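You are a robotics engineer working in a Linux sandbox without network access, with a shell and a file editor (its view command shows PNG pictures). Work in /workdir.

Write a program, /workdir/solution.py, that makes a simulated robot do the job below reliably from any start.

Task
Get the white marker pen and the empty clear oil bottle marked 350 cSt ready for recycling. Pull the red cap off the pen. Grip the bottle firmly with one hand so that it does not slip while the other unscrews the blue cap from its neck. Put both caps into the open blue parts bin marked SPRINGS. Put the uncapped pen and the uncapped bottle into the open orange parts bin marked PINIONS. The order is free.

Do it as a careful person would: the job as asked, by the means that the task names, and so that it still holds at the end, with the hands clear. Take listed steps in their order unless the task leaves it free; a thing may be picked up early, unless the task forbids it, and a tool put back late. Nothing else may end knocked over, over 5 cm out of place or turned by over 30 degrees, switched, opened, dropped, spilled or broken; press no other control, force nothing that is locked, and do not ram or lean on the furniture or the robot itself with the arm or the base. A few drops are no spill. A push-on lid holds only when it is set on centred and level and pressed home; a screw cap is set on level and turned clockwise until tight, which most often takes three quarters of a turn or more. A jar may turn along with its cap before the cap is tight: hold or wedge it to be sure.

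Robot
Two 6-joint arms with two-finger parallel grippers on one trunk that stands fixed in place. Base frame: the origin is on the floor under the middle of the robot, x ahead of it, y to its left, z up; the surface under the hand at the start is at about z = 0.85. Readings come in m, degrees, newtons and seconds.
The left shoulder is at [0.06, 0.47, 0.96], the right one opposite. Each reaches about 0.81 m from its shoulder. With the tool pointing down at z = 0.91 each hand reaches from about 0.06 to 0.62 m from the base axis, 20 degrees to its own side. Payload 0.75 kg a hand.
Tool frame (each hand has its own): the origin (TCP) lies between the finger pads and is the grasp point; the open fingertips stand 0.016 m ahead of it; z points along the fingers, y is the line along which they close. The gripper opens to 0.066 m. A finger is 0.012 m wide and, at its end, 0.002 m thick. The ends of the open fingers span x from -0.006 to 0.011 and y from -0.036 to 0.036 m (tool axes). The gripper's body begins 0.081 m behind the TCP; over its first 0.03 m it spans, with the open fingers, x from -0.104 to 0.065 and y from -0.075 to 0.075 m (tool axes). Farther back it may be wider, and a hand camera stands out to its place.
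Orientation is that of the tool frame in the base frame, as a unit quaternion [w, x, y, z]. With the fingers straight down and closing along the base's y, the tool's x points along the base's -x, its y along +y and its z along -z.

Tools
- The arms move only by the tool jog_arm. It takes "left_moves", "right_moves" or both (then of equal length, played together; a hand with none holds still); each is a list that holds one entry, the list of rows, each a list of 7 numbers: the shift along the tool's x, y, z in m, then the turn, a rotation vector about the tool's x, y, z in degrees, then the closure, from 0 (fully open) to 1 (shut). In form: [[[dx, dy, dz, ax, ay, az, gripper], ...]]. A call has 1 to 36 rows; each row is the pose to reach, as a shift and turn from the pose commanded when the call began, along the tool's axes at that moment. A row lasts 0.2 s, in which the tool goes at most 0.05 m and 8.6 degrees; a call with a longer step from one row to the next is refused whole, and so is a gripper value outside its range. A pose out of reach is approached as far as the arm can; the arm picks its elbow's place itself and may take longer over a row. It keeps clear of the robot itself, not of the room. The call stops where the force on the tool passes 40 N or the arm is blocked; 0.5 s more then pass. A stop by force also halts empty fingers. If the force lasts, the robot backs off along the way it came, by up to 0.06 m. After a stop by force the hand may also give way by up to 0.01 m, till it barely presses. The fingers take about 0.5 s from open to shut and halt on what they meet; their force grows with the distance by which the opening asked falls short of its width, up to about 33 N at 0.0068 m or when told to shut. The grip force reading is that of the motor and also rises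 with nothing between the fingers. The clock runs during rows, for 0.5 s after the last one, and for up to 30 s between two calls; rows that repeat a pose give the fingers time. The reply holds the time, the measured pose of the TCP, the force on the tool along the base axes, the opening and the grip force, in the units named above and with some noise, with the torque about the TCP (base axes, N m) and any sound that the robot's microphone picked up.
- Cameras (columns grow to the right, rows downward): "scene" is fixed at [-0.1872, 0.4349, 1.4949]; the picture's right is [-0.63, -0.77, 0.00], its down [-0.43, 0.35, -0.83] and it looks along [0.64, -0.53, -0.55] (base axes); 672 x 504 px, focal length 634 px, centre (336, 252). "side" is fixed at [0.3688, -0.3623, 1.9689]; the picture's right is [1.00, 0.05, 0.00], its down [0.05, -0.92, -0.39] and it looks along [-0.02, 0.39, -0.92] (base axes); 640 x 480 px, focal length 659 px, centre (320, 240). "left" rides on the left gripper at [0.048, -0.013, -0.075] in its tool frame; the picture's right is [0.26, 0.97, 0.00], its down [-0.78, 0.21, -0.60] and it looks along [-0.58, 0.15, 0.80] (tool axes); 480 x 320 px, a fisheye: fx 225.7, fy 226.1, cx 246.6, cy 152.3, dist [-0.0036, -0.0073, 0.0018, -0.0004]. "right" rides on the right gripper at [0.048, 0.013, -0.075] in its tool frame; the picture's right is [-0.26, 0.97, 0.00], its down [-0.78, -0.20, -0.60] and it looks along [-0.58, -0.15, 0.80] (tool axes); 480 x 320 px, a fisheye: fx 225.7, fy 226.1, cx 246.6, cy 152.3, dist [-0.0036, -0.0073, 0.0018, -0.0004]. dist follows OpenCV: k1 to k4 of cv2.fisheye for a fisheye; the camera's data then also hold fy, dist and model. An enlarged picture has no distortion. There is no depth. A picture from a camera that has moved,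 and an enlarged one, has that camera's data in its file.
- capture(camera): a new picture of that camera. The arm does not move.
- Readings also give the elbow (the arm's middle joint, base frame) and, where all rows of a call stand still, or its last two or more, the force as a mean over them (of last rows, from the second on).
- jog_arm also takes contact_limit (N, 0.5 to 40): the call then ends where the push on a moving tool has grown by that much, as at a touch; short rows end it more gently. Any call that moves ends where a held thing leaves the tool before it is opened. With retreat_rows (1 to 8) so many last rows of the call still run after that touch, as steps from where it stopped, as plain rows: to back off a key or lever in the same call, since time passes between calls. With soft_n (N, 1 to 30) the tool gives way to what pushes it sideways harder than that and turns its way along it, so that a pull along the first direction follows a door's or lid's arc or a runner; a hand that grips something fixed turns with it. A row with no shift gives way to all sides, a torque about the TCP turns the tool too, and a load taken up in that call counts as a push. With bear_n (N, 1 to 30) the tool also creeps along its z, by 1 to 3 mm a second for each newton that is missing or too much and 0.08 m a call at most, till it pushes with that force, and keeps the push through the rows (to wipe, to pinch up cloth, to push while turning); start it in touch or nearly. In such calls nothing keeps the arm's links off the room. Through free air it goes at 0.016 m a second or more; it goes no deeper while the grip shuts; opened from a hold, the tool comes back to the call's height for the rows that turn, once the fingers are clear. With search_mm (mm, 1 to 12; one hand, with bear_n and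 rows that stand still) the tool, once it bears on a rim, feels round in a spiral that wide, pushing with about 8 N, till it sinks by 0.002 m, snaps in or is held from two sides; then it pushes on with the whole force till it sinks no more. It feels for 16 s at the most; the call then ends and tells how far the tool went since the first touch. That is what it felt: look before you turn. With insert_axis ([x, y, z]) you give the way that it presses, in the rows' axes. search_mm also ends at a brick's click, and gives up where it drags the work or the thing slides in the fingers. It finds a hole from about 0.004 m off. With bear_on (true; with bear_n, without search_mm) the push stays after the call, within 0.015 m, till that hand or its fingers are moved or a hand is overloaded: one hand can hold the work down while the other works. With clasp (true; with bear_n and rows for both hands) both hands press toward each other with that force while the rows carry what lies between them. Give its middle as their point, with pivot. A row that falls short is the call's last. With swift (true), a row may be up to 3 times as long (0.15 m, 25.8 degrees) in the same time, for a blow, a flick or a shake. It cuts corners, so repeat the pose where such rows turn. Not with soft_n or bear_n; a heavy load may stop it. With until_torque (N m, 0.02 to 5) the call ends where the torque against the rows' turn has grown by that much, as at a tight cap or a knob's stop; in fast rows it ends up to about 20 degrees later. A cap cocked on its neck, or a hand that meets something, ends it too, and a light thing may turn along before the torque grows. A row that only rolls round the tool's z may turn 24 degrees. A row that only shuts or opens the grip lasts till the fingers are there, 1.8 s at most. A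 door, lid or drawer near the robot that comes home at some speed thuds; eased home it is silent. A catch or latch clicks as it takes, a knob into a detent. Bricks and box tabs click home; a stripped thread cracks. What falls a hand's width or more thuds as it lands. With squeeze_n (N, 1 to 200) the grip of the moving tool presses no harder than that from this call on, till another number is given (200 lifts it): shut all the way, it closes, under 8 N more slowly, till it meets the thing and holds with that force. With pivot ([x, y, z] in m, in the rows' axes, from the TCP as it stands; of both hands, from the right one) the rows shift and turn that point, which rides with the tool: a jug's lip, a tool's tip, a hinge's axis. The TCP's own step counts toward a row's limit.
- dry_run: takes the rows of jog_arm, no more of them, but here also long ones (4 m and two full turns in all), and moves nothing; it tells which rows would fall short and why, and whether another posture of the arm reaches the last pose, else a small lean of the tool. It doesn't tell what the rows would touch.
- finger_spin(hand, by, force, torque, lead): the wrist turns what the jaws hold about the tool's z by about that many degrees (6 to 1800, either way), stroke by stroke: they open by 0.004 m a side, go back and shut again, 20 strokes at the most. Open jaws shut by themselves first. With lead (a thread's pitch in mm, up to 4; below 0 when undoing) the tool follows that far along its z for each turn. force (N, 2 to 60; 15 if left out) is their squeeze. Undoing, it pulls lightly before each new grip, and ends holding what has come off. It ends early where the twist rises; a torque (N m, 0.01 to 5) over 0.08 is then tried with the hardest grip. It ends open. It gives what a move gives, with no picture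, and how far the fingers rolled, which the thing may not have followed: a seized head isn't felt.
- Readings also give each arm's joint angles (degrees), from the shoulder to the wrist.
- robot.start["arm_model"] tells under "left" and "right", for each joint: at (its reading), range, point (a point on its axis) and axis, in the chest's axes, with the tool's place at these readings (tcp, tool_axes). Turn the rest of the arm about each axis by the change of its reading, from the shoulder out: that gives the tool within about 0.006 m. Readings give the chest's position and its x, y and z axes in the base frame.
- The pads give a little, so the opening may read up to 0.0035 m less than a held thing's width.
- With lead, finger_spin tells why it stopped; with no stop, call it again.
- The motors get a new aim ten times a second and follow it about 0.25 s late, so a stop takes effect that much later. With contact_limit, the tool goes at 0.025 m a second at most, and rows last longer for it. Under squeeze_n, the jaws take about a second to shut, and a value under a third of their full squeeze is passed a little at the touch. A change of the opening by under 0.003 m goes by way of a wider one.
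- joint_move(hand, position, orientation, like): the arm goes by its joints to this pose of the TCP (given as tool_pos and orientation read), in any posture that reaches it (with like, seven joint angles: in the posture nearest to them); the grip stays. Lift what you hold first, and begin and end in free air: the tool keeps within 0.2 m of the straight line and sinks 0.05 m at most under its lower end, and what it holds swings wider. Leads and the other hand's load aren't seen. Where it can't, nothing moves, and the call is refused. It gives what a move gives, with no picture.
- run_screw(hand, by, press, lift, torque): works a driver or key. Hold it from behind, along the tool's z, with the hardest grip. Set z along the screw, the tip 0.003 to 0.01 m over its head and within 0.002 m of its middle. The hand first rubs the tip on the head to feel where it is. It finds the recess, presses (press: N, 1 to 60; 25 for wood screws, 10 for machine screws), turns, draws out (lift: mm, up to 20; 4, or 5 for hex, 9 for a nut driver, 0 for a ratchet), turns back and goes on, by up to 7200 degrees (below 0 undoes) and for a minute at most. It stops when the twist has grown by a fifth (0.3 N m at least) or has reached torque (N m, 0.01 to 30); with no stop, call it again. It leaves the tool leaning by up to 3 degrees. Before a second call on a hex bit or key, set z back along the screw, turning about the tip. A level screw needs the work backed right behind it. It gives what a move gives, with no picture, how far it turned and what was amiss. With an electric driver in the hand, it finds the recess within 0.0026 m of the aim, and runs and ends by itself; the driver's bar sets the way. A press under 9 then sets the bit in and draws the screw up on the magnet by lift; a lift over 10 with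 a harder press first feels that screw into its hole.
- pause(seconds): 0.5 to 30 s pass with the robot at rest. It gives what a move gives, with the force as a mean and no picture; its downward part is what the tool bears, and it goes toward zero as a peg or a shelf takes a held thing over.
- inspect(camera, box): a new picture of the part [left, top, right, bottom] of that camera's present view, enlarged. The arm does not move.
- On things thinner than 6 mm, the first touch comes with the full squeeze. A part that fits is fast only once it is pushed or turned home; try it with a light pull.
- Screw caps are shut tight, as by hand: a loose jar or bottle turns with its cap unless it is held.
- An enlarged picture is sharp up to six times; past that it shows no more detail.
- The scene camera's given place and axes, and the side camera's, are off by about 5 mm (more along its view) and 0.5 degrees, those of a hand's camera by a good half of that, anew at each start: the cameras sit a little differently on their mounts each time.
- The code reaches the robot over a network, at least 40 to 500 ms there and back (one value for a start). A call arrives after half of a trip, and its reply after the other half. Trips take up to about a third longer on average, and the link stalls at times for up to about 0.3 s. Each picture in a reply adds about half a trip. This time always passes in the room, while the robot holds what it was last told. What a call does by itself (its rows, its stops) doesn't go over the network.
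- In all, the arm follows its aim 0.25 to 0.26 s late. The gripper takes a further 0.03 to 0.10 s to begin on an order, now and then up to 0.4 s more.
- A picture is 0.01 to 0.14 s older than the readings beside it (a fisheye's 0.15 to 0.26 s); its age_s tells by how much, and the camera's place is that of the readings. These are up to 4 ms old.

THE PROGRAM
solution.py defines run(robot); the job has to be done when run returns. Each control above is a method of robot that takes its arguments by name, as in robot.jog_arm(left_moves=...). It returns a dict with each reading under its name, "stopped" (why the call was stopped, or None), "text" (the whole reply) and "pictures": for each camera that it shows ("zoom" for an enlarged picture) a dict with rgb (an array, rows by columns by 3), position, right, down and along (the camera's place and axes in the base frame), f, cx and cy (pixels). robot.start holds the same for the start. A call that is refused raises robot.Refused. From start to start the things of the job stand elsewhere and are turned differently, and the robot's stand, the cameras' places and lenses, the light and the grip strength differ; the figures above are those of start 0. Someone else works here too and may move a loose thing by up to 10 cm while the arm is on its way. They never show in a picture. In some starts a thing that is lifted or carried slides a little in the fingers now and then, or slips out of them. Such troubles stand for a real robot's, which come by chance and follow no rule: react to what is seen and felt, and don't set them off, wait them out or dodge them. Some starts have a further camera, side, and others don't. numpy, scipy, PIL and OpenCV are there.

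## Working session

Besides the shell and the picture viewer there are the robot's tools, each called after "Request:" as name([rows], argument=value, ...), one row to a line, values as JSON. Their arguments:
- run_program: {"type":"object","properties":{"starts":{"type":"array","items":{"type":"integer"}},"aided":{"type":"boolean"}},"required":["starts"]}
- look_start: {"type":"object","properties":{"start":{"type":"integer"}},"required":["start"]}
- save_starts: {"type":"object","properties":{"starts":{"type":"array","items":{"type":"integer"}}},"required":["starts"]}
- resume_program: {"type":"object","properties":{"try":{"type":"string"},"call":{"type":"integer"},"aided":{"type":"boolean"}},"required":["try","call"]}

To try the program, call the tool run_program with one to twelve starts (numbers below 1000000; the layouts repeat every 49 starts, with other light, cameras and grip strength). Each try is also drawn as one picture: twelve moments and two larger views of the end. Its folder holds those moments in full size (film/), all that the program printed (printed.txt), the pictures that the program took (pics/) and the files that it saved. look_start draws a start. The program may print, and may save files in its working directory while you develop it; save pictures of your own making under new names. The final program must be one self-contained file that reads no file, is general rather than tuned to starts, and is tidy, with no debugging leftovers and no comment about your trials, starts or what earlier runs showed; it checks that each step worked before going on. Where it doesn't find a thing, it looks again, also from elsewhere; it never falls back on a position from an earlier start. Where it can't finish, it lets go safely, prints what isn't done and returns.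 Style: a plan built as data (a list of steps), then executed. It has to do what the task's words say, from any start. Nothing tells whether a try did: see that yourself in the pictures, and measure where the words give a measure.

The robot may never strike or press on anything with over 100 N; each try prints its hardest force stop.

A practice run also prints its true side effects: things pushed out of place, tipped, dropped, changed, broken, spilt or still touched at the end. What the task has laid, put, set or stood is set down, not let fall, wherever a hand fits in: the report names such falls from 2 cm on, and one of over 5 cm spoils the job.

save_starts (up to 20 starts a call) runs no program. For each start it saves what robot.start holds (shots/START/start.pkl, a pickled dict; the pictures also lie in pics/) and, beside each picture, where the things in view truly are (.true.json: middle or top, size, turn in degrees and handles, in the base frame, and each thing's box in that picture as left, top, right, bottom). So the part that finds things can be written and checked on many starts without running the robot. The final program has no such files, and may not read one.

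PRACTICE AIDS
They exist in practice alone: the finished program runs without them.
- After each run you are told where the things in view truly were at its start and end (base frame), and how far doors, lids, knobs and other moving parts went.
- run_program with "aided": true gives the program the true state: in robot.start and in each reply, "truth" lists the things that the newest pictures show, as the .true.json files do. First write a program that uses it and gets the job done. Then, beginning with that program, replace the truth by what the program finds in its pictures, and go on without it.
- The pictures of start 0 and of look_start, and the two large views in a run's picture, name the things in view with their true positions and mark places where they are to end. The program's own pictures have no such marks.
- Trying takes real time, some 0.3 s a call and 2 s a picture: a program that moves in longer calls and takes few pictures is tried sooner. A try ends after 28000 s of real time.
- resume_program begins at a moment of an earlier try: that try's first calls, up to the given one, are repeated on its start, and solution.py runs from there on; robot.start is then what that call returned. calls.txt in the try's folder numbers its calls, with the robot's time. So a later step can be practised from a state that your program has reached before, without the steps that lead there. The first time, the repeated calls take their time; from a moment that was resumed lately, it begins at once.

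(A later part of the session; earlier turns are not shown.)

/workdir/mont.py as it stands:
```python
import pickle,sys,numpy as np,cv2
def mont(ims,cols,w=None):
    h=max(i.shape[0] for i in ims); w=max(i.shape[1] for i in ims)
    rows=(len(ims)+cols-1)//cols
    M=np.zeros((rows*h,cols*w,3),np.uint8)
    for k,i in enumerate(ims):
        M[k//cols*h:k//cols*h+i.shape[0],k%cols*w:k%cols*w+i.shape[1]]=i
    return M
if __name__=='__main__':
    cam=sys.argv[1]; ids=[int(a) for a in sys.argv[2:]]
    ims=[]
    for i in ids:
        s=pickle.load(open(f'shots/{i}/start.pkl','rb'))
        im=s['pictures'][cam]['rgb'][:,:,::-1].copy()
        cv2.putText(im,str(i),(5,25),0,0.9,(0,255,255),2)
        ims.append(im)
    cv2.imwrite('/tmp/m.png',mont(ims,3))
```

```bash
cd /workdir && cat src/e_plan.py src/f_motion.py
```

```text
# ---------------------------------------------------------------- planning

STANDOFF = 0.06
PULL = 0.04
RELEASE = 0.009
SHORT_FALL, LONGEST_FALL = 0.015, 0.038
STROKE = 170 * DEG
PARK = np.array([-20, -10, 90, 0, 90, 0]) * DEG
RANDOM = np.random.default_rng(0)


class Room:
    """What one hand, with its load, has to keep clear of."""

    def __init__(self, world, hand, opening=None, alone=False, but=None):
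        self.hand, self.arm, self.back = hand, world.arms[hand], world.back
        self.body = hand_body(hand, round(1000 * (opening or world.opening[hand])))
        self.load = world.held(hand)
        self.things, self.contents = [], []
        self.allowance = 0.007 if self.load and self.load.seat else 0.0  # Long things may touch what is in a bin.
        self.spots = np.array([t.pose.p[:2] for t in world.known() if not t.holder]).reshape(-1, 1, 2)
        for t in world.known():
            if t not in (self.load, but) and not (alone and t.holder):
                binned = not t.holder and t.name not in BINS and world.bin_at(t.pose.p)
                (self.contents if binned else self.things).append((t.body(), world.where(t)))
        self.limbs = [] if alone else Room.limbs_of(world, other(hand), world.joints(other(hand)))

    @staticmethod
    def limbs_of(world, hand, q):
        arm = world.arms[hand]
        return ([(hand_body(hand, round(1000 * world.opening[hand])), arm.pose(q))]
                + [(LINK_BODY, pose) for _, pose in link_solids(arm, q)])

    def height(self, points):
        """Clearance of the bench, which is taken to rise behind its bare front and the things."""
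        behind = points[:, 0] - self.back
        for spot in self.spots[self.spots[:, 0, 0] > self.back - 0.02]:
            behind = np.minimum(behind, norm(points[:, :2] - spot) - 0.06)
        return (points[:, 2] - TABLE - (1.2 * behind).clip(0, 0.25)).min()

    def movers(self, q):
        tool = self.arm.pose(q)
        load = [(self.load.body(), tool @ self.load.pose)] if self.load else []
        return [(self.body, tool), (LINK_BODY, link_solids(self.arm, q)[1][1])] + load

    @staticmethod
    def between(movers, obstacles, gap=ROOMY):
        for (body, pose), obstacle in itertools.product(movers, obstacles):
            if gap > -DEEP:
                gap = body.gap(pose, *obstacle, gap)
        return gap

    def gap_to(self, q):
        return self.between(self.movers(q), self.limbs)

    def gap(self, q, low=False):
        """The least clearance in a posture.  With low, fingertips and load may reach the bench."""
        movers = self.movers(q)
        clouds = [pose(body.points) for body, pose in movers]
        if low:
            clouds = [clouds[0][self.body.points[:, 2] < -0.02]]
        gap = self.between(movers, self.things + self.limbs, min(ROOMY, self.height(np.vstack(clouds))))
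        return min(gap, self.allowance + 2 * self.between(movers, self.contents, ROOMY))

    def rate(self, poses, wanted, least=0.002, low=True):
        """Below 0 if the poses can't be taken in turn, else up to 1.5 for clearance and slack."""
        qs = [self.arm.angles(pose) for pose in poses]
        slack = min(self.arm.slack(q) for q in qs)
        if slack < 0 or abs(np.diff(qs, axis=0)).max() > 100 * DEG:
            return -3 + min(slack, 0)
        gap = ROOMY
        for q in qs:
            gap = min(gap, self.gap(q, low))
            if gap < least:
                return max(-3, 40 * (gap - least) - 0.5)
        return np.sqrt(np.clip(gap / wanted, 0, 1)) + 0.5 * np.sqrt(min(slack / (15 * DEG), 1))


def optimise(score, ranges, tries=250):
    """The best (score, result) of a function, by random search and refinement."""
    low, high = np.array(ranges, float).T
    pool = [(*score(*x), x) for x in RANDOM.uniform(low, high, (tries, len(low)))]
    for width, keep in ((0.15, 8), (0.1, 6), (0.07, 4), (0.04, 3), (0.02, 2)):
        pool = sorted(pool, key=lambda entry: -entry[0])[:keep]
        near = np.repeat([entry[2] for entry in pool], 64 // keep, axis=0)
        near = (near + width * (high - low) * RANDOM.normal(size=near.shape)).clip(low, high)
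        pool += [(*score(*x), x) for x in near]
    return max(pool, key=lambda entry: entry[0])[:2]


# A way to hold a round thing: ranges of the place along its axis, of the fingers' slant toward
# that axis (degrees) and of the side (above 0: the hand's wide back faces the cap), and how far
# the fingertips reach past the axis.
Hold = namedtuple("Hold", "along slant side depth width")
HOLDS = {
    "pen": {"cap": Hold((0.052, 0.06), (-48, -2), (-1, 1), 0.012, 2 * PEN_RADIUS),
            "body": Hold((-0.022, -0.004), (0, 38), (-1, 1), 0.011, 2 * PEN_RADIUS)},
    "bottle": {"body": Hold((0.012, 0.014), (-6, -4.5), (1, 1), 0.011, 2 * BOTTLE_RADIUS),
               "cap": Hold((0.05, 0.05), (-90, -90), (1, 1), 0.008, 0.026)}}
LOOSE_HOLDS = {
    "pen": Hold((-0.02, 0.005), (-35, 35), (-1, 1), 0.011, 2 * PEN_RADIUS),
    "bottle": Hold((-0.02, 0.012), (-35, 35), (-1, 1), 0.011, 2 * BOTTLE_RADIUS),
    "red cap": Hold((-0.006, 0.006), (-90, 90), (-1, 1), 0.012, 2 * PEN_RADIUS),
    "blue cap": Hold((0, 0), (-90, 90), (-1, 1), 0.008, 0.026)}


def grip(hold, along, slant, side, around):
    """The tool's pose in the thing's frame."""
    inward = heading(around)
    z = np.cos(slant * DEG) * inward + np.sin(slant * DEG) * Z
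    y = np.copysign(1, side) * np.cross(Z, inward)
    return Pose(Z * along - z * (TIP - hold.depth), axes(z, np.cross(y, z)))


def backed(pose, distance):
    return pose @ Pose(-Z * distance)


def fingertips(opening):
    return box((-0.0012, 0.0085), (-opening / 2 - 0.002, opening / 2 + 0.002), [TIP])


def lying(tool):
    """Axes that lay a thing along x with the tool, given in the thing's frame, above it."""
    return np.column_stack([Z, -Y, X]) @ axes(Z, -tool.R[:, 2] + 1e-6 * X).T


def swung(yaw, pitch, lean):
    return turn(Z * yaw) @ turn(Y * pitch * DEG) @ turn(X * lean * DEG)


def opening_for(hold):
    return min(OPEN, hold.width + (0.016 if hold.width < 0.02 else 0.026))


def settled(world, thing, tool, opening):
    """A grasp in the base frame, drawn back as far as its fingertips need to clear the bench."""
    lack = world.floor(world.where(thing).p) + 0.001 - tool(fingertips(opening))[:, 2].min()
    return backed(tool, max(0, lack) / max(-tool.R[2, 2], 0.2))


def plan_pick(world, hand, thing, hold):
    """Score and grip with which a hand lifts a resting thing."""
    opening, pose = opening_for(hold), world.where(thing)
    room = Room(world, hand, opening, alone=True, but=thing)

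    def score(along, slant, side, around):
        inner = grip(hold, along, slant, side, around)
        tool = settled(world, thing, pose @ inner, opening)
        depth = hold.depth - norm(tool.p - pose(inner.p))
        if depth < 0.003 or tool.R[2, 2] > 0:
            return -4 + tool.R[2, 2] * -0.5, inner
        rating = room.rate([tool, backed(tool, STANDOFF), tool.shifted(Z * 0.03)], 0.02)
        return rating + (rating > 0) * 150 * min(depth, 0.008), inner

    return optimise(score, [hold.along, hold.slant, hold.side, (-np.pi, np.pi)], 400)


def plan_meeting(world, thing, cap_hand, hold):
    """Score, the holder's pose, and the grip with which the free hand takes the other part."""
    first, second = thing.holder, other(thing.holder)
    screwed, held = thing.name == "bottle", thing.pose.inverse()
    rooms = {first: Room(world, first, alone=True),
             second: Room(world, second, opening_for(hold), alone=True)}
    axial = abs(hold.slant[0]) == 90
    base = np.arctan2(held.R[1, 2], held.R[0, 2])

    def score(x, y, z, yaw, pitch, lean, along, slant, side, around):
        inner = grip(hold, along, slant, side, base + around)
        pose = Pose([x, y, z], swung(yaw, pitch, lean) @ lying(held if abs(held.R[2, 2]) < 0.9 else inner))
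        tools = {first: [pose @ held], second: [backed(pose @ inner, STANDOFF), pose @ inner]}
        if screwed:
            tools[cap_hand] += [tools[cap_hand][-1] @ Pose(R=turn(-Z * STROKE * k / 4)) for k in range(1, 5)]
        for h in HANDS:
            tools[h].append(tools[h][-1].shifted(pose.R[:, 2] * (PULL if h == cap_hand else -PULL)))
        qs = [(world.arms[h], world.arms[h].angles(p)) for h in HANDS for p in tools[h]]
        slack = min(arm.slack(q) for arm, q in qs)
        if slack < 0:
            return -4 + slack, None
        apart = min(rooms[first].body.gap(a, rooms[second].body, b, 0.03)
                    for a, b in itertools.product(tools[first][:-1], tools[second][:-1]))
        if apart < 0.004:
            return -3.5 + 5 * apart, None
        rating = min(rooms[h].rate(tools[h], 0.03, 0.008, low=False) for h in HANDS)
        bend = min(min(q[2] for _, q in qs) / (75 * DEG), 1)
        bonus = np.sqrt(apart / 0.03) + bend - 2 * (z - TABLE) - 2 * abs(x - (world.front + world.back) / 2)
        return rating + (rating > 0) * max(bonus, 0), (tools[first][0], inner)

    across = -np.pi / 2 if cap_hand == "right" else np.pi / 2
    turns = (-np.pi, np.pi) if axial or abs(held.R[2, 2]) > 0.9 else (-1.2, 1.2)
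    return optimise(score, [(world.front + 0.05, world.back - 0.06), (-0.2, 0.2), (TABLE + 0.04, TABLE + 0.2),
                            (across - 0.8, across + 0.8), (-70, -20) if screwed else (-20, 20), (-45, 45),
                            hold.along, hold.slant, hold.side, turns], 500)


def plan_release(world, thing, target):
    """Score and pose at which the holder lets go of a thing: in a bin, or with none on the bench.

    In a bin the pose is given in the bin's frame.
    """
    hand, held, points = thing.holder, thing.pose.inverse(), thing.points()
    opening, long = world.opening[hand] + RELEASE, thing.seat > 0
    room = Room(world, hand, opening, alone=True)
    if abs(held.R[2, 2]) > 0.75 and not long:
        level = axes(-np.sign(held.R[2, 2]) * Z).T
    elif thing.name == "bottle" and not target:
        level = np.eye(3)
    else:
        level = lying(held)
    if target:
        base, ranges = target.pose, [(-0.035, 0.035), (-0.012, 0.012) if long else (-0.05, 0.05)]
    else:
        base, ranges = Pose(), [(world.front + 0.04, world.back - 0.04), (-0.3, 0.3)]

    def liking(pose):
        """The pen goes along a side of its bin to leave room; the bench's middle suits both hands."""
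        if not target:
            return -2 * abs(pose.p[1])
        return 25 * min(abs(pose.p[0]), 0.028) - abs(pose.R[0, 2]) if thing.name == "pen" else 0

    def score(x, y, lift, yaw, pitch, lean):
        if target and long:
            yaw = np.copysign(np.pi / 2, yaw) + 0.2 * (abs(yaw) - np.pi / 2)
        pose = base @ Pose([x, y, 0], swung(yaw, pitch, lean) @ level)
        lowest = min(pose(points)[:, 2].min(), (pose @ held)(fingertips(opening))[:, 2].min())
        pose = pose.shifted(Z * (world.floor(pose.p) + lift - lowest))
        fall = pose.p[2] - world.floor(pose.p) + (points @ level[2]).min()
        if fall > LONGEST_FALL or world.bin_at(pose.p) is not target:
            return -4 - fall, None
        tool = pose @ held
        rating = room.rate([tool, tool.shifted(Z * 0.025), tool.shifted(Z * STANDOFF)], 0.012 if target else 0.03)
        inner = base.inverse() @ pose
        gentle = 1 - 25 * fall - 200 * max(fall - SHORT_FALL, 0)
        return rating + (rating > 0) * max(gentle + liking(inner) + 6, 0), inner

    tall = np.ptp(points @ level[2]) > 0.05
    pitch, lean = (1, 1) if tall else (8, 35) if long else (30, 35)
    lifts = (0.001, 0.002) if tall else (0.002, 0.024)
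    return optimise(score, [*ranges, lifts, (-np.pi, np.pi), (-pitch, pitch), (-lean, lean)], 500)


def sweep(arm, a, b, straight):
    """Postures in small steps from a to b; with straight, the fingers keep to a line."""
    start, end = arm.pose(a).p, arm.pose(b).p
    shares = np.linspace(0, 1, int(max(norm(b - a) / (7 * DEG), norm(end - start) / 0.015)) + 2)[1:]
    qs = [a + t * (b - a) for t in shares]
    if straight:
        qs = [arm.angles(Pose(start + t * (end - start), arm.pose(q).R)) for t, q in zip(shares, qs)]
    return qs


def plan_route(room, start, goal):
    """Legs, each a list of postures, that lead clear of everything from start to goal."""
    arm = room.arm
    ends = [(q, room.gap(q)) for q in (start, goal)]
    slack = min(0, arm.slack(start), arm.slack(goal)) - 3 * DEG

    def leg(a, b, margin):
        for straight in (True, False):
            qs = sweep(arm, a, b, straight)
            if min(map(arm.slack, qs)) > slack and abs(np.diff([a] + qs, axis=0)).max() < 20 * DEG:
                needs = [min([margin] + [gap - 0.002 + 0.05 * norm(q - end) for end, gap in ends]) for q in qs]
                order = RANDOM.permutation(len(qs))
                return qs if all(room.gap(qs[k]) >= needs[k] for k in order) else None
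        return None

    def raised(q, angle):
        return [q - np.array([0, angle, 0, 0, 0, 0]) * DEG] if angle else []

    lifts = sorted(itertools.product((0, 7, 14, 24), repeat=2), key=sum)
    for margin in (0.03, 0.015):
        detours = [raised(start, a) + raised(goal, b) for a, b in lifts]
        detours += [raised(start, RANDOM.choice((0, 10)))
                    + raised((start + goal) / 2 + RANDOM.normal(size=6) * [0.3, 0.2, 0.3, 0.5, 0.4, 0.7], 15)
                    + raised(goal, RANDOM.choice((0, 10))) for _ in range(60)]
        for vias in detours:
            stops = [start] + vias + [goal]
            legs = list(itertools.takewhile(bool, (leg(a, b, margin) for a, b in zip(stops, stops[1:]))))
            if len(legs) == len(vias) + 1:
                return legs
    return None


# ------------------------------------------------------------------ motion

FRICTION = np.array([0.17, 0.8, 0.45, 0.17, 0.17, 0.18]) * DEG


class Lag:
    """How far each joint of an arm trails its command: by its sag, plus or minus its friction."""

    def __init__(self):
        self.sag, self.friction = np.zeros(6), FRICTION.copy()
        self.P = np.array([np.diag([DEG, 0.4 * f]) ** 2 for f in FRICTION])

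    def learn(self, lag, ways, moved):
        """Update from the lag after a move that each joint ended in a way of -1, 1 or none."""
        self.P[:, 0, 0] += (0.3 * DEG) ** 2 * min(1, moved / (30 * DEG))
        for j in np.flatnonzero(ways):
            h = np.array([1, ways[j]])
            variance = h @ self.P[j] @ h + (0.2 * DEG) ** 2
            gain = self.P[j] @ h / variance
            miss = lag[j] - self.sag[j] - ways[j] * self.friction[j]
            step = gain * np.clip(miss, -2.5 * np.sqrt(variance), 2.5 * np.sqrt(variance))
            self.sag[j] += step[0]
            self.friction[j] = max(self.friction[j] + step[1], 0.05 * DEG)
            self.P[j] -= variance * np.outer(gain, gain)


class Pilot:
    """Moves the arms to postures of the estimate, making up for their sag and friction."""

    def __init__(self, robot, world):
        self.robot, self.world = robot, world
        self.aims = {h: world.q[h].copy() for h in HANDS}
        self.lags = {h: Lag() for h in HANDS}
        self.closure = {h: 1 - min(world.opening[h] / OPEN, 1) for h in HANDS}
        self.heard = ""

    def call(self, name, **arguments):
        try:
            reply = getattr(self.robot, name)(**arguments)
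        except self.robot.Refused as refusal:
            raise Trouble(f"{name} was refused: {refusal}") from None
        self.world.read(reply)
        self.heard += str(reply.get("heard", ""))
        return reply

    def follow(self, hand, legs):
        """Go through the postures of each leg, easing in and out of it."""
        world, arm, lag = self.world, self.world.arms[hand], self.lags[hand]
        start, rows = world.q[hand], [self.aims[hand]]
        q, offset = world.joints(hand), lag.sag - world.errors[hand + " joints"]
        preload = self.aims[hand] - start - lag.sag
        for leg in legs:
            knots = [rows[-1]]
            for goal in leg:
                preload = (preload + 8 * (goal - q)).clip(-lag.friction, lag.friction)
                knots.append(goal + offset + preload)
                q = goal
            poses = [arm.pose(knot) for knot in knots]
            steps = [max(np.array(a.apart(b)) / (0.04, 7.5 * DEG)) + 1e-6 for a, b in zip(poses, poses[1:])]
            ends = np.cumsum([0] + steps)
            count = int(ends[-1] + 2.99)
            speed = np.minimum(np.arange(1, count + 1), np.arange(count, 0, -1)).clip(0, 3)
            marks = np.cumsum(speed) / speed.sum() * ends[-1]
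            rows += list(np.column_stack([np.interp(marks, ends, column) for column in np.transpose(knots)]))
        driven = (abs(preload) == lag.friction) & (abs(q - world.joints(hand)) > 0.15 * DEG)
        self.jog({hand: rows[1:]})
        lag.learn(self.aims[hand] - world.q[hand], np.sign(preload) * driven, abs(world.q[hand] - start).max())

    def jog(self, rows):
        """Send commanded postures, given for one or both hands, with the present closures."""
        count = max(map(len, rows.values()))
        for first in range(0, count, 22):
            moves, aims = {}, {}
            for hand, qs in rows.items():
                arm = self.world.arms[hand]
                part = (qs + qs[-1:] * count)[first:min(first + 22, count)]
                steps = [arm.pose(self.aims[hand]).inverse() @ arm.pose(q) for q in part]
                moves[hand + "_moves"] = [[[*s.p.tolist(), *(turn_of(s.R) / DEG).tolist(), self.closure[hand]]
                                           for s in steps]]
                aims[hand] = part[-1]
            stopped = self.call("jog_arm", **moves)["stopped"]
            if stopped:
                self.aims.update({hand: self.world.q[hand].copy() for hand in rows})
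                raise Trouble(f"a move was stopped: {stopped}")
            self.aims.update(aims)

    def line(self, hand, pose):
        arm = self.world.arms[hand]
        start = self.world.tool(hand)
        shares = np.linspace(0, 1, int(start.apart(pose)[0] / 0.008) + 2)[1:]
        qs = [arm.angles(start.toward(pose, share)) for share in shares]
        if abs(np.diff([self.world.joints(hand)] + qs, axis=0)).max() > 40 * DEG or arm.slack(qs[-1]) < -15 * DEG:
            raise Trouble(f"the {hand} arm can't go straight to its aim")
        return qs

    def glide(self, hand, pose, tolerance=0.01, tries=3):
        """Go straight to a pose, and correct till the tool is that near to it."""
        for _ in range(tries):
            self.follow(hand, [self.line(hand, pose)])
            distance, angle = self.world.tool(hand).apart(pose)
            if distance < tolerance and angle < 8 * tolerance + DEG:
                break
        return distance

    def travel(self, hand, goal, opening=None):
        """Go through free air to a posture."""
        route = plan_route(Room(self.world, hand, opening), self.world.joints(hand), goal)
        if route is None:
            raise Trouble(f"no clear way for the {hand} hand")
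        if opening:
            self.closure[hand] = 1 - opening / OPEN
        self.follow(hand, route)

    def shove(self, shifts, roll=0.0):
        """Shift the commands, and roll them about the fingers, wherever the hands have got to."""
        count = int(max(3, abs(roll) / (8 * DEG) + 1, max(map(norm, shifts.values())) / 0.01 + 1))
        rows = {}
        for hand, shift in shifts.items():
            arm = self.world.arms[hand]
            start = arm.pose(self.aims[hand])
            rows[hand] = [arm.angles(start.shifted(t * shift) @ Pose(R=turn(Z * t * roll)))
                          for t in np.linspace(0, 1, count + 1)[1:]]
        self.jog(rows)

    def jaws(self, hand, opening):
        self.closure[hand] = float(np.clip(1 - opening / OPEN, 0, 1))
        self.jog({hand: [self.aims[hand]] * 3})
```

```bash
cd /workdir && cat dev/harness.py dev/full.py dev/q.sh dev/brief.sh dev/ed.py; ls runs; ls dev
```

```text
"""Practice wrapper: logs every call, compares the estimate with the truth when aided."""
import sys,pickle,time,traceback,os
sys.path.insert(0,'/workdir/dev')
import numpy as np,cv2
import main
from main import *
from tools import overlay,truth_poses
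NAMES={'marker pen':'pen','marker cap':'red cap','damper oil bottle':'bottle','oil bottle cap':'blue cap'}
def mm(v,d=0): return (np.asarray(v)*1000).round(d) if d else (np.asarray(v)*1000).round().astype(int)
class Spy:
    def __init__(s,robot):
        s.robot=robot; s.start=robot.start; s.Refused=robot.Refused; s.n=0; s.log=[]; s.events=[]; s.f=open('log.txt','w'); s.job=None; s.truth=robot.start.get('truth'); s.t0=time.time(); s.rest={}; s.wall={}
    faults=()
    def inject(s,name,k,st):
        """Practice faults: kind:thing:where (a function in the stack)[:nth]"""
        same=lambda r:r
        if name!='jog_arm' or not s.job: return k,same
        w=s.job.world; path='>'.join(st)
        for f in s.faults:
            kind,n,where,*rest=f; t=w.things.get(n)
            if not t or where not in path or s.step_thing() not in (n,*([] if kind!='move' else [{'blue bin':'red cap','orange bin':'pen'}.get(n)])): continue
            if kind in('drop','slide') and not(t.holder and t.holder+'_moves' in k): continue
            if rest and int(rest[0])>0: f[3]=int(rest[0])-1; continue
            s.faults.remove(f); s.say('## INJECT',f); rng=np.random.default_rng()
            if kind=='drop':
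                h=t.holder+'_moves'; rows=k[h][0]; k={h:[rows[:len(rows)//2+1]]}
                def after(r):
                    r=s.robot.jog_arm(**{h:[[[0]*6+[max(0,1-(w.opening[t.holder]+.008)/OPEN)]]*3+[[0]*6+[1]]]}); r['stopped']='the held thing left the tool'; return r
                return k,after
            if kind=='slide': t.pose=Pose(R=turn(Y*rng.choice([-1,1])*rng.uniform(8,20)*DEG))@t.pose@Pose(Z*rng.choice([-1,1])*rng.uniform(.004,.012 if t.seat else .005))
            return k,same
        return k,same
    def step_thing(s):
        import inspect
        for f in inspect.stack(0):
            if f.function in('uncap','stow') and 'main.py' in f.filename: return f.frame.f_locals['thing'].name
    def say(s,*a): print(*a,file=s.f,flush=True)
    def __getattr__(s,name):
        def call(**k):
            st=[f.name for f in traceback.extract_stack() if 'main.py' in f.filename and f.name not in('call','capture','jog','follow','run','<lambda>','work')]
            t1=time.time(); k,after=s.inject(name,k,st)
            try: r=getattr(s.robot,name)(**k)
            except s.Refused as e: s.say('REFUSED',name,e); raise
            r=after(r); s.wall[name]=s.wall.get(name,0)+time.time()-t1; s.n+=1; s.truth=r.get('truth',s.truth); o=f"{s.n} {'>'.join(st)}"
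            if name in('capture','inspect'): o+=' '+k['camera']
            elif name!='jog_arm': o+=' '+name
            for h in HANDS:
                if h+'_moves' in k or k.get('hand')==h:
                    o+=f" {h[0].upper()}{len(k.get(h+'_moves',[[]])[0])} p{mm(r[h+'_tool_pos'])} F{np.round(r[h+'_ft_force']).astype(int)} w{r[h+'_gripper_width']*1000:.1f}"
            if r.get('stopped'): o+=' STOP '+str(r['stopped'])[:120]
            if r.get('heard'): o+=' HEARD '+str(r['heard'])
            s.say(o,f"t{r.get('clock',0):.0f}" if 'clock' in r else '')
            for t in r.get('truth') or []:
                n=NAMES.get(t['name']) or (t['name']=='parts bin' and 'bin')
                if not n or not s.job: continue
                if n=='bin':
                    c=np.array(t['centre']); old=s.rest.setdefault('bins',[])
                    if all(norm(c-o)>.003 for o in old): old.append(c); s.say('   TRUE bin at',mm(c),t.get('yaw'))
                elif not s.job.world.things[n].holder and s.job.world.things[n].pose is not None:
                    if norm(s.rest.get(n,np.zeros(3))-t['centre'])>.004: s.rest[n]=np.array(t['centre']); s.say('   TRUE',n,'at',mm(t['centre']),t.get('yaw'),t.get('tilt'))
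            s.log.append((name,k,{a:b for a,b in r.items() if a!='pictures'},st)); s.events.append(('read',s.log[-1][2]))
            return r
        return call
def snap(w): return dict(errors={k:e.copy() for k,e in w.errors.items()},P=w.P.copy(),q=dict(w.q),opening=dict(w.opening),fb=(w.front,w.back),things={n:(t.pose and (t.pose.p,t.pose.R),t.holder,bool(t.cap),t.lost+2*t.stowed) for n,t in w.things.items()})
def install(spy):
    vi=View.__init__
    def init(v,c,p): vi(v,c,p); v.picture=p
    View.__init__=init
    observe=World.observe; glide=Pilot.glide; jog=Pilot.jog; spy.lag=[]; ji=Job.__init__; fi=main.find
    def jinit(j,r): spy.job=j; ji(j,r)
    def err(w,ts):
        o=''
        for t in spy.truth or []:
            n=NAMES.get(t['name'])
            if n and w.things[n].pose is not None and (w.things[n] in ts or w.things[n].holder): o+=f" err {n}{mm(w.where(w.things[n]).p-t['centre'])}"
        return o
    def obs(w,v,things=None):
        if things: return observe(w,v,things)
        t0={h:w.tool(h).p for h in HANDS}; p0={t:t.pose.p for t in w.known()}
        spy.events.append(('see',spy.n,v.camera,v.picture,snap(w)))
        seen,miss=observe(w,v,things)
        o='   seen '+','.join(f"{t.name}{mm(t.pose.p-p0[t]) if norm(t.pose.p-p0[t])>.002 else ''}" for t in seen)+(' MISSING '+','.join(t.name for t in miss) if miss else '')
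        if v.camera in HANDS and norm(w.tool(v.camera).p-t0[v.camera])>.002: o+=f" tool{mm(w.tool(v.camera).p-t0[v.camera])}"
        spy.say(o+err(w,seen)); os.makedirs('ov',exist_ok=True); cv2.imwrite(f'ov/{spy.n:03d}_{v.camera}.jpg',overlay(w,v,1.5))
        return seen,miss
    def fnd(w,views,t):
        p=t.pose; t0=time.time(); r=fi(w,views,t)
        spy.say(f'   FIND {t.name} {r} {time.time()-t0:.0f}s',(f'at {mm(t.pose.p)} z{t.pose.R[:,2].round(1)} ev {evidence(w,views,t):.2f}' if t.pose else ''),(f'moved {mm(t.pose.p-p.p)}' if p else ''),err(w,[t])); return r
    def gl(p,hand,pose,*a,**k):
        d=glide(p,hand,pose,*a,**k); t=p.world.tool(hand)
        if d>.002: spy.say(f"   off {mm(t.p-pose.p)} {t.apart(pose)[1]/DEG:.1f}deg")
        return d
    def jg(p,rows,**k):
        b={h:(p.aims[h].copy(),p.world.q[h].copy()) for h in rows}; jog(p,rows,**k)
        for h in rows: spy.lag.append((spy.n,h,*b[h],np.array(rows[h]),p.world.q[h].copy(),__import__('copy').deepcopy(vars(p.lags[h])),p.world.held(h) and p.world.held(h).name))
    def planner(name):
        f=getattr(main,name)
        def g(*a):
            t0=time.time(); r=f(*a); spy.say(f'   PLAN {name[5:]}',*[getattr(x,'name',x) for x in a if isinstance(x,(str,Thing))],f'{r[0]:.2f} {time.time()-t0:.0f}s'); return r
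        setattr(main,name,g)
    for n in ('plan_pick','plan_meeting','plan_release'): planner(n)
    World.observe=obs; Pilot.glide=gl; Pilot.jog=jg; Job.__init__=jinit; main.find=fnd
def play(robot,body):
    spy=Spy(robot); install(spy)
    import glob
    for f in sorted(glob.glob('/workdir/dev/queue/*.txt')):
        try: os.rename(f,f+'.taken')
        except OSError: continue
        spec=open(f+'.taken').read().strip(); os.remove(f+'.taken'); spy.say('## SCENARIO',spec); spy.faults=[x.split(':') for x in spec.split(',')]
        if 'noside' in spec: spy.start=dict(robot.start,pictures={c:p for c,p in robot.start['pictures'].items() if c!='side'})
        for x in list(spy.faults):
            if len(x)<3: spy.faults.remove(x)
            if x[0]=='bycap': HOLDS['bottle']=dict(reversed(HOLDS['bottle'].items()))
            if x[0]=='bybody': HOLDS['pen']=dict(reversed(HOLDS['pen'].items()))
        break
    import builtins
    main.print=lambda *a:(spy.say('##',*a),builtins.print(*a))
    try: body(spy)
    except Exception: spy.say(traceback.format_exc()); print(traceback.format_exc()[-400:])
    finally:
        spy.say(f'END real {time.time()-spy.t0:.0f}s cpu {time.process_time():.0f}',{k:round(v) for k,v in spy.wall.items()},spy.job and {h:(l.friction/DEG).round(2).tolist() for h,l in spy.job.pilot.lags.items()})
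        pickle.dump((spy.log,spy.lag),open('log.pkl','wb')); pickle.dump((spy.start,spy.events),open('events.pkl','wb'))
def unsnap(w,d):
    w.errors={k:e.copy() for k,e in d['errors'].items()}; w.P=d['P'].copy(); w.q=dict(d['q']); w.opening=dict(d['opening']); w.front,w.back=d['fb']
    caps={'pen':'red cap','bottle':'blue cap'}
    for n,(p,h,c,l) in d['things'].items():
        t=w.things[n]; t.pose=p and Pose(*p); t.holder=h; t.cap=w.things[caps[n]] if c else None; t.lost=bool(l%2); t.stowed=l>1
def offline(run,call):
    """World and view at a picture of an earlier try."""
    import glob
    start,ev=pickle.load(open(glob.glob(f'/workdir/runs/{run}*/events.pkl')[0],'rb')); w=World(start)
    e=[e for e in ev if e[0]=='see' and e[1]<=call][-1]; unsnap(w,e[4]); return w,w.view(e[2],e[3])
def resumed(spy,run,call):
    start,ev=pickle.load(open(f'/workdir/runs/{run}/events.pkl','rb')); log,lag=pickle.load(open(f'/workdir/runs/{run}/log.pkl','rb'))
    job=Job.__new__(Job); spy.job=job; job.world=w=World(start); job.pilot=Pilot(spy,w)
    e=[e for e in ev if e[0]=='see' and e[1]<=call][-1]; unsnap(w,e[4]); w.observe(w.view(e[2],e[3])); w.read(spy.start); spy.n=call
    for h in HANDS:
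        l=[l for l in lag if l[1]==h and l[0]<=call]
        if l: job.pilot.aims[h]=l[-1][4][-1].copy(); isinstance(l[-1][6],dict) and vars(job.pilot.lags[h]).update(l[-1][6])
        g=[k[h+'_moves'][0][-1][6] for n,k,r,st in log[:call] if h+'_moves' in k]
        if g: job.pilot.closure[h]=g[-1]
    return job

def survey(run,call):
    """World before the finds after a call, with the views of that look."""
    import glob
    start,ev=pickle.load(open(glob.glob(f'/workdir/runs/{run}*/events.pkl')[0],'rb')); w=World(start)
    see=[e for e in ev if e[0]=='see']; first=[e for e in see if e[1]>0][0]; unsnap(w,first[4]); w.survey_bench([View(c,p) for c,p in start['pictures'].items()])
    es=[]
    for e in see[::-1]:
        if e[1]==call-len(es) and e[2] not in [x[2] for x in es]: es.insert(0,e)
    unsnap(w,es[0][4]); views=[]
    for e in es: views.append(w.view(e[2],e[3])); w.observe(views[-1])
    return w,views
import os
for k in ('OMP_NUM_THREADS','OPENBLAS_NUM_THREADS'): os.environ[k]='1'
import sys; sys.path.insert(0,'/workdir/dev')
import harness
def run(robot): harness.play(robot,harness.main.run)
#!/bin/bash
rm -f /workdir/dev/queue/*; i=10; for s in "$@"; do echo "$s" > /workdir/dev/queue/$i.txt; i=$((i+1)); done
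#!/bin/bash
# brief.sh RUNPREFIX
for d in /workdir/runs/$1*; do echo "== $(basename $d)"; awk '/^[0-9]/{n=$1} /##|MISSING|STOP|REFUSED|Error|END|FIND .* moved|FIND .* False|PLAN .* -[0-9]|HEARD [^p]/{print n": "$0}' $d/log.txt | sed -e 's/ err [a-z ]*\[[^]]*\]//g' | cut -c1-${2:-200}; done
def sub(f,a,b):
    s=open('/workdir/src/'+f).read(); assert s.count(a)==1,(f,a,s.count(a)); open('/workdir/src/'+f,'w').write(s.replace(a,b))
def between(f,a,b,new):
    s=open('/workdir/src/'+f).read(); assert s.count(a)==1,(f,a,s.count(a)); i=s.index(a); j=s.index(b,i) if b else len(s); open('/workdir/src/'+f,'w').write(s[:i]+new+s[j:])
004_start2
005_start7
006_start2
007_start9
008_start2
009_start0
010_start0
011_start0
012_start0
013_start0
014_start0
015_start0
016_start0
016_start1
017_start0
018_start1
018_start3
019_start10
019_start11
019_start12
019_start16
019_start4
019_start5
019_start6
019_start8
020_start1014
020_start112
020_start220
020_start5036
020_start69
020_start70024
021_start13
021_start15
021_start17
021_start18
021_start19
021_start21
__pycache__
binshape.py
brief.sh
col.py
ed.py
errfit.py
errfit2.py
exp.py
fric.py
full.py
handshape.py
harness.py
kin.py
lag.py
lag2.py
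main.py
q.sh
queue
seg.sh
slides.py
summ.py
t1.py
t10.py
t11.py
t12.py
t13.py
t14.py
t15.py
t16.py
t17.py
t18.py
t19.py
t2.py
t3.py
t4.py
t5.py
t6.py
t7.py
t8.py
t9.py
tips.py
tools.py
vis.py
```

```bash
cd /workdir && cat runs/021_start13/printed.txt runs/021_start21/printed.txt runs/021_start17/printed.txt runs/021_start19/printed.txt; grep -c . runs/021_start13/log.txt; grep -n "MISSING\|FIND\|##" runs/021_start13/log.txt | cut -c1-170; ls runs/021_start13 runs/021_start13/pics | head -30; grep -h "PLAN pick" runs/021_start13/log.txt runs/021_start21/log.txt
```

```text
Done: both caps are in the blue bin, the pen and the bottle in the orange bin.
The pen was laid in its bin, but the last pictures do not show it.
Done: both caps are in the blue bin, the pen and the bottle in the orange bin.
The pen was laid in its bin, but the last pictures do not show it.
The blue cap was laid in its bin, but the last pictures do not show it.
uncap pen: a move was stopped: the held thing left the tool
uncap bottle: a move was stopped: the held thing left the tool
uncap bottle: the bottle has slid in the fingers
uncap bottle: the bottle needs another grip
Done: both caps are in the blue bin, the pen and the bottle in the orange bin.
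The pen was laid in its bin, but the last pictures do not show it.
uncap pen: a move was stopped: the held thing left the tool
uncap bottle: a move was stopped: the held thing left the tool
Done: both caps are in the blue bin, the pen and the bottle in the orange bin.
The pen was laid in its bin, but the last pictures do not show it.
210
1:## SCENARIO noside,bycap,slide:pen:uncap>travel,slide:red cap:release>travel,slide:pen:release>travel,slide:bottle:release>travel
5:   FIND blue bin True 1s at [ 286 -184  875] z[ 0. -0.  1.] ev 0.42  
6:   FIND orange bin True 1s at [433 123 875] z[0. 0. 1.] ev 0.43  
7:   FIND pen True 1s at [ 462 -117  858] z[-0. -1. -0.] ev 0.54   err pen[ 2 -8  0]
8:   FIND bottle True 3s at [390 265 904] z[-0.  0.  1.] ev 0.40   err bottle[-2  1 -1]
32:## INJECT ['slide', 'pen', 'uncap>travel']
60:## INJECT ['slide', 'red cap', 'release>travel']
83:## INJECT ['slide', 'pen', 'release>travel']
102:   seen orange bin,blue bin MISSING pen
107:   FIND pen False 0s at [453 119 866] z[ 0.8  0.6 -0.1] ev -0.05 moved [0 0 0]  err pen[ 2 14  2]
182:## INJECT ['slide', 'bottle', 'release>travel']
207:   FIND pen False 1s at [453 119 866] z[ 0.8  0.6 -0.1] ev -0.05 moved [0 0 0]  err pen[ 1 15  2]
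208:## Done: both caps are in the blue bin, the pen and the bottle in the orange bin.
209:## The pen was laid in its bin, but the last pictures do not show it.
runs/021_start13:
calls.txt
events.pkl
film
film.png
log.pkl
log.txt
ov
pics
printed.txt
solution.py

runs/021_start13/pics:
000_left.json
000_left.png
000_right.json
000_right.png
000_scene.json
000_scene.png
000_side.json
000_side.png
001_scene.json
001_scene.png
005_right.json
005_right.png
008_right.json
008_right.png
014_right.json
014_right.png
018_right.json
   PLAN pick right pen 2.54 0s
   PLAN pick right bottle -3.38 0s
   PLAN pick left bottle 2.46 1s
   PLAN pick left pen 2.35 0s
   PLAN pick left bottle 2.46 2s
```

```bash
cd /workdir && sed -n 96,108p runs/021_start13/log.txt | cut -c1-200; ls runs/021_start13/ov | tr '\n' ' '; tail -12 runs/021_start19/log.txt | cut -c1-200; ls runs/021_start19/ov | tail -5
```

```text
51 stow>release>glide L3 p[440 109 880] F[ 2 -1  5] w15.4 t87
52 stow>release>jaws L3 p[440 109 879] F[1 1 0] w24.3 t89
53 stow>release>glide L4 p[440 110 909] F[  0   0 -10] w24.3 t91
   TRUE pen at [451 105 864] 122.0 89
54 stow>release>glide L4 p[440 111 954] F[ 1 -2 -9] w24.3 t92
55 stow>look left 
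   seen orange bin,blue bin MISSING pen
56 stow>look scene 
   seen orange bin,blue bin,bottle,red cap err red cap[ 2 -2  0] err bottle[ 1  4 -1]
57 stow>look right 
   seen 
   FIND pen False 0s at [453 119 866] z[ 0.8  0.6 -0.1] ev -0.05 moved [0 0 0]  err pen[ 2 14  2]
58 uncap>locate>look scene 
000_left.jpg 000_right.jpg 000_scene.jpg 001_scene.jpg 004_right.jpg 006_right.jpg 011_right.jpg 014_right.jpg 016_left.jpg 017_right.jpg 019_left.jpg 020_right.jpg 025_left.jpg 026_right.jpg 027_scene.jpg 031_right.jpg 033_right.jpg 035_right.jpg 040_right.jpg 041_scene.jpg 045_left.jpg 046_scene.jpg 048_left.jpg 050_left.jpg 055_left.jpg 056_scene.jpg 057_right.jpg 058_scene.jpg 061_left.jpg 063_left.jpg 068_left.jpg 072_left.jpg 074_right.jpg 076_right.jpg 086_right.jpg 092_left.jpg 093_right.jpg 094_scene.jpg 096_right.jpg 098_right.jpg 100_right.jpg 105_right.jpg 106_scene.jpg 109_left.jpg 111_left.jpg 113_left.jpg 118_left.jpg 120_scene.jpg 121_left.jpg 122_right.jpg 163 look scene 
   seen blue bin,orange bin[-2 -6  0],bottle[-3 -5 -2],blue cap,red cap err red cap[ 6 -1  0] err bottle[ 3  4 -2] err blue cap[ 8 -3  1]
164 look side 
   seen blue bin,orange bin,bottle,blue cap,red cap err red cap[6 0 0] err bottle[ 3  4 -2] err blue cap[ 8 -3  0]
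165 look left 
   seen 
166 look right 
   seen 
   FIND pen False 1s at [311  52 864] z[ 0.8 -0.6 -0.1] ev 0.00 moved [0 0 0]  err pen[16 18  1]
## Done: both caps are in the blue bin, the pen and the bottle in the orange bin.
## The pen was laid in its bin, but the last pictures do not show it.
END real 778s cpu 81 {'capture': 150, 'jog_arm': 534} {'left': [0.16, 1.28, 0.4, 0.1, 0.2, 0.13], 'right': [0.05, 1.17, 0.44, 0.2, 0.24, 0.08]}
160_left.jpg
163_scene.jpg
164_side.jpg
165_left.jpg
166_right.jpg
```

```bash
cd /workdir && cat m.py; python3 m.py 2 runs/021_start13/ov/055_left.jpg runs/021_start13/ov/118_left.jpg runs/021_start19/ov/160_left.jpg runs/021_start19/ov/164_side.jpg
```

```text
import sys,cv2,os
from mont import mont
cols=int(sys.argv[1]); ims=[]
for f in sys.argv[2:]:
    im=cv2.imread(f); cv2.putText(im,os.path.basename(f)[:-4],(5,20),0,0.6,(0,255,255),2); ims.append(im)
cv2.imwrite('/tmp/m.png',mont(ims,cols))
```

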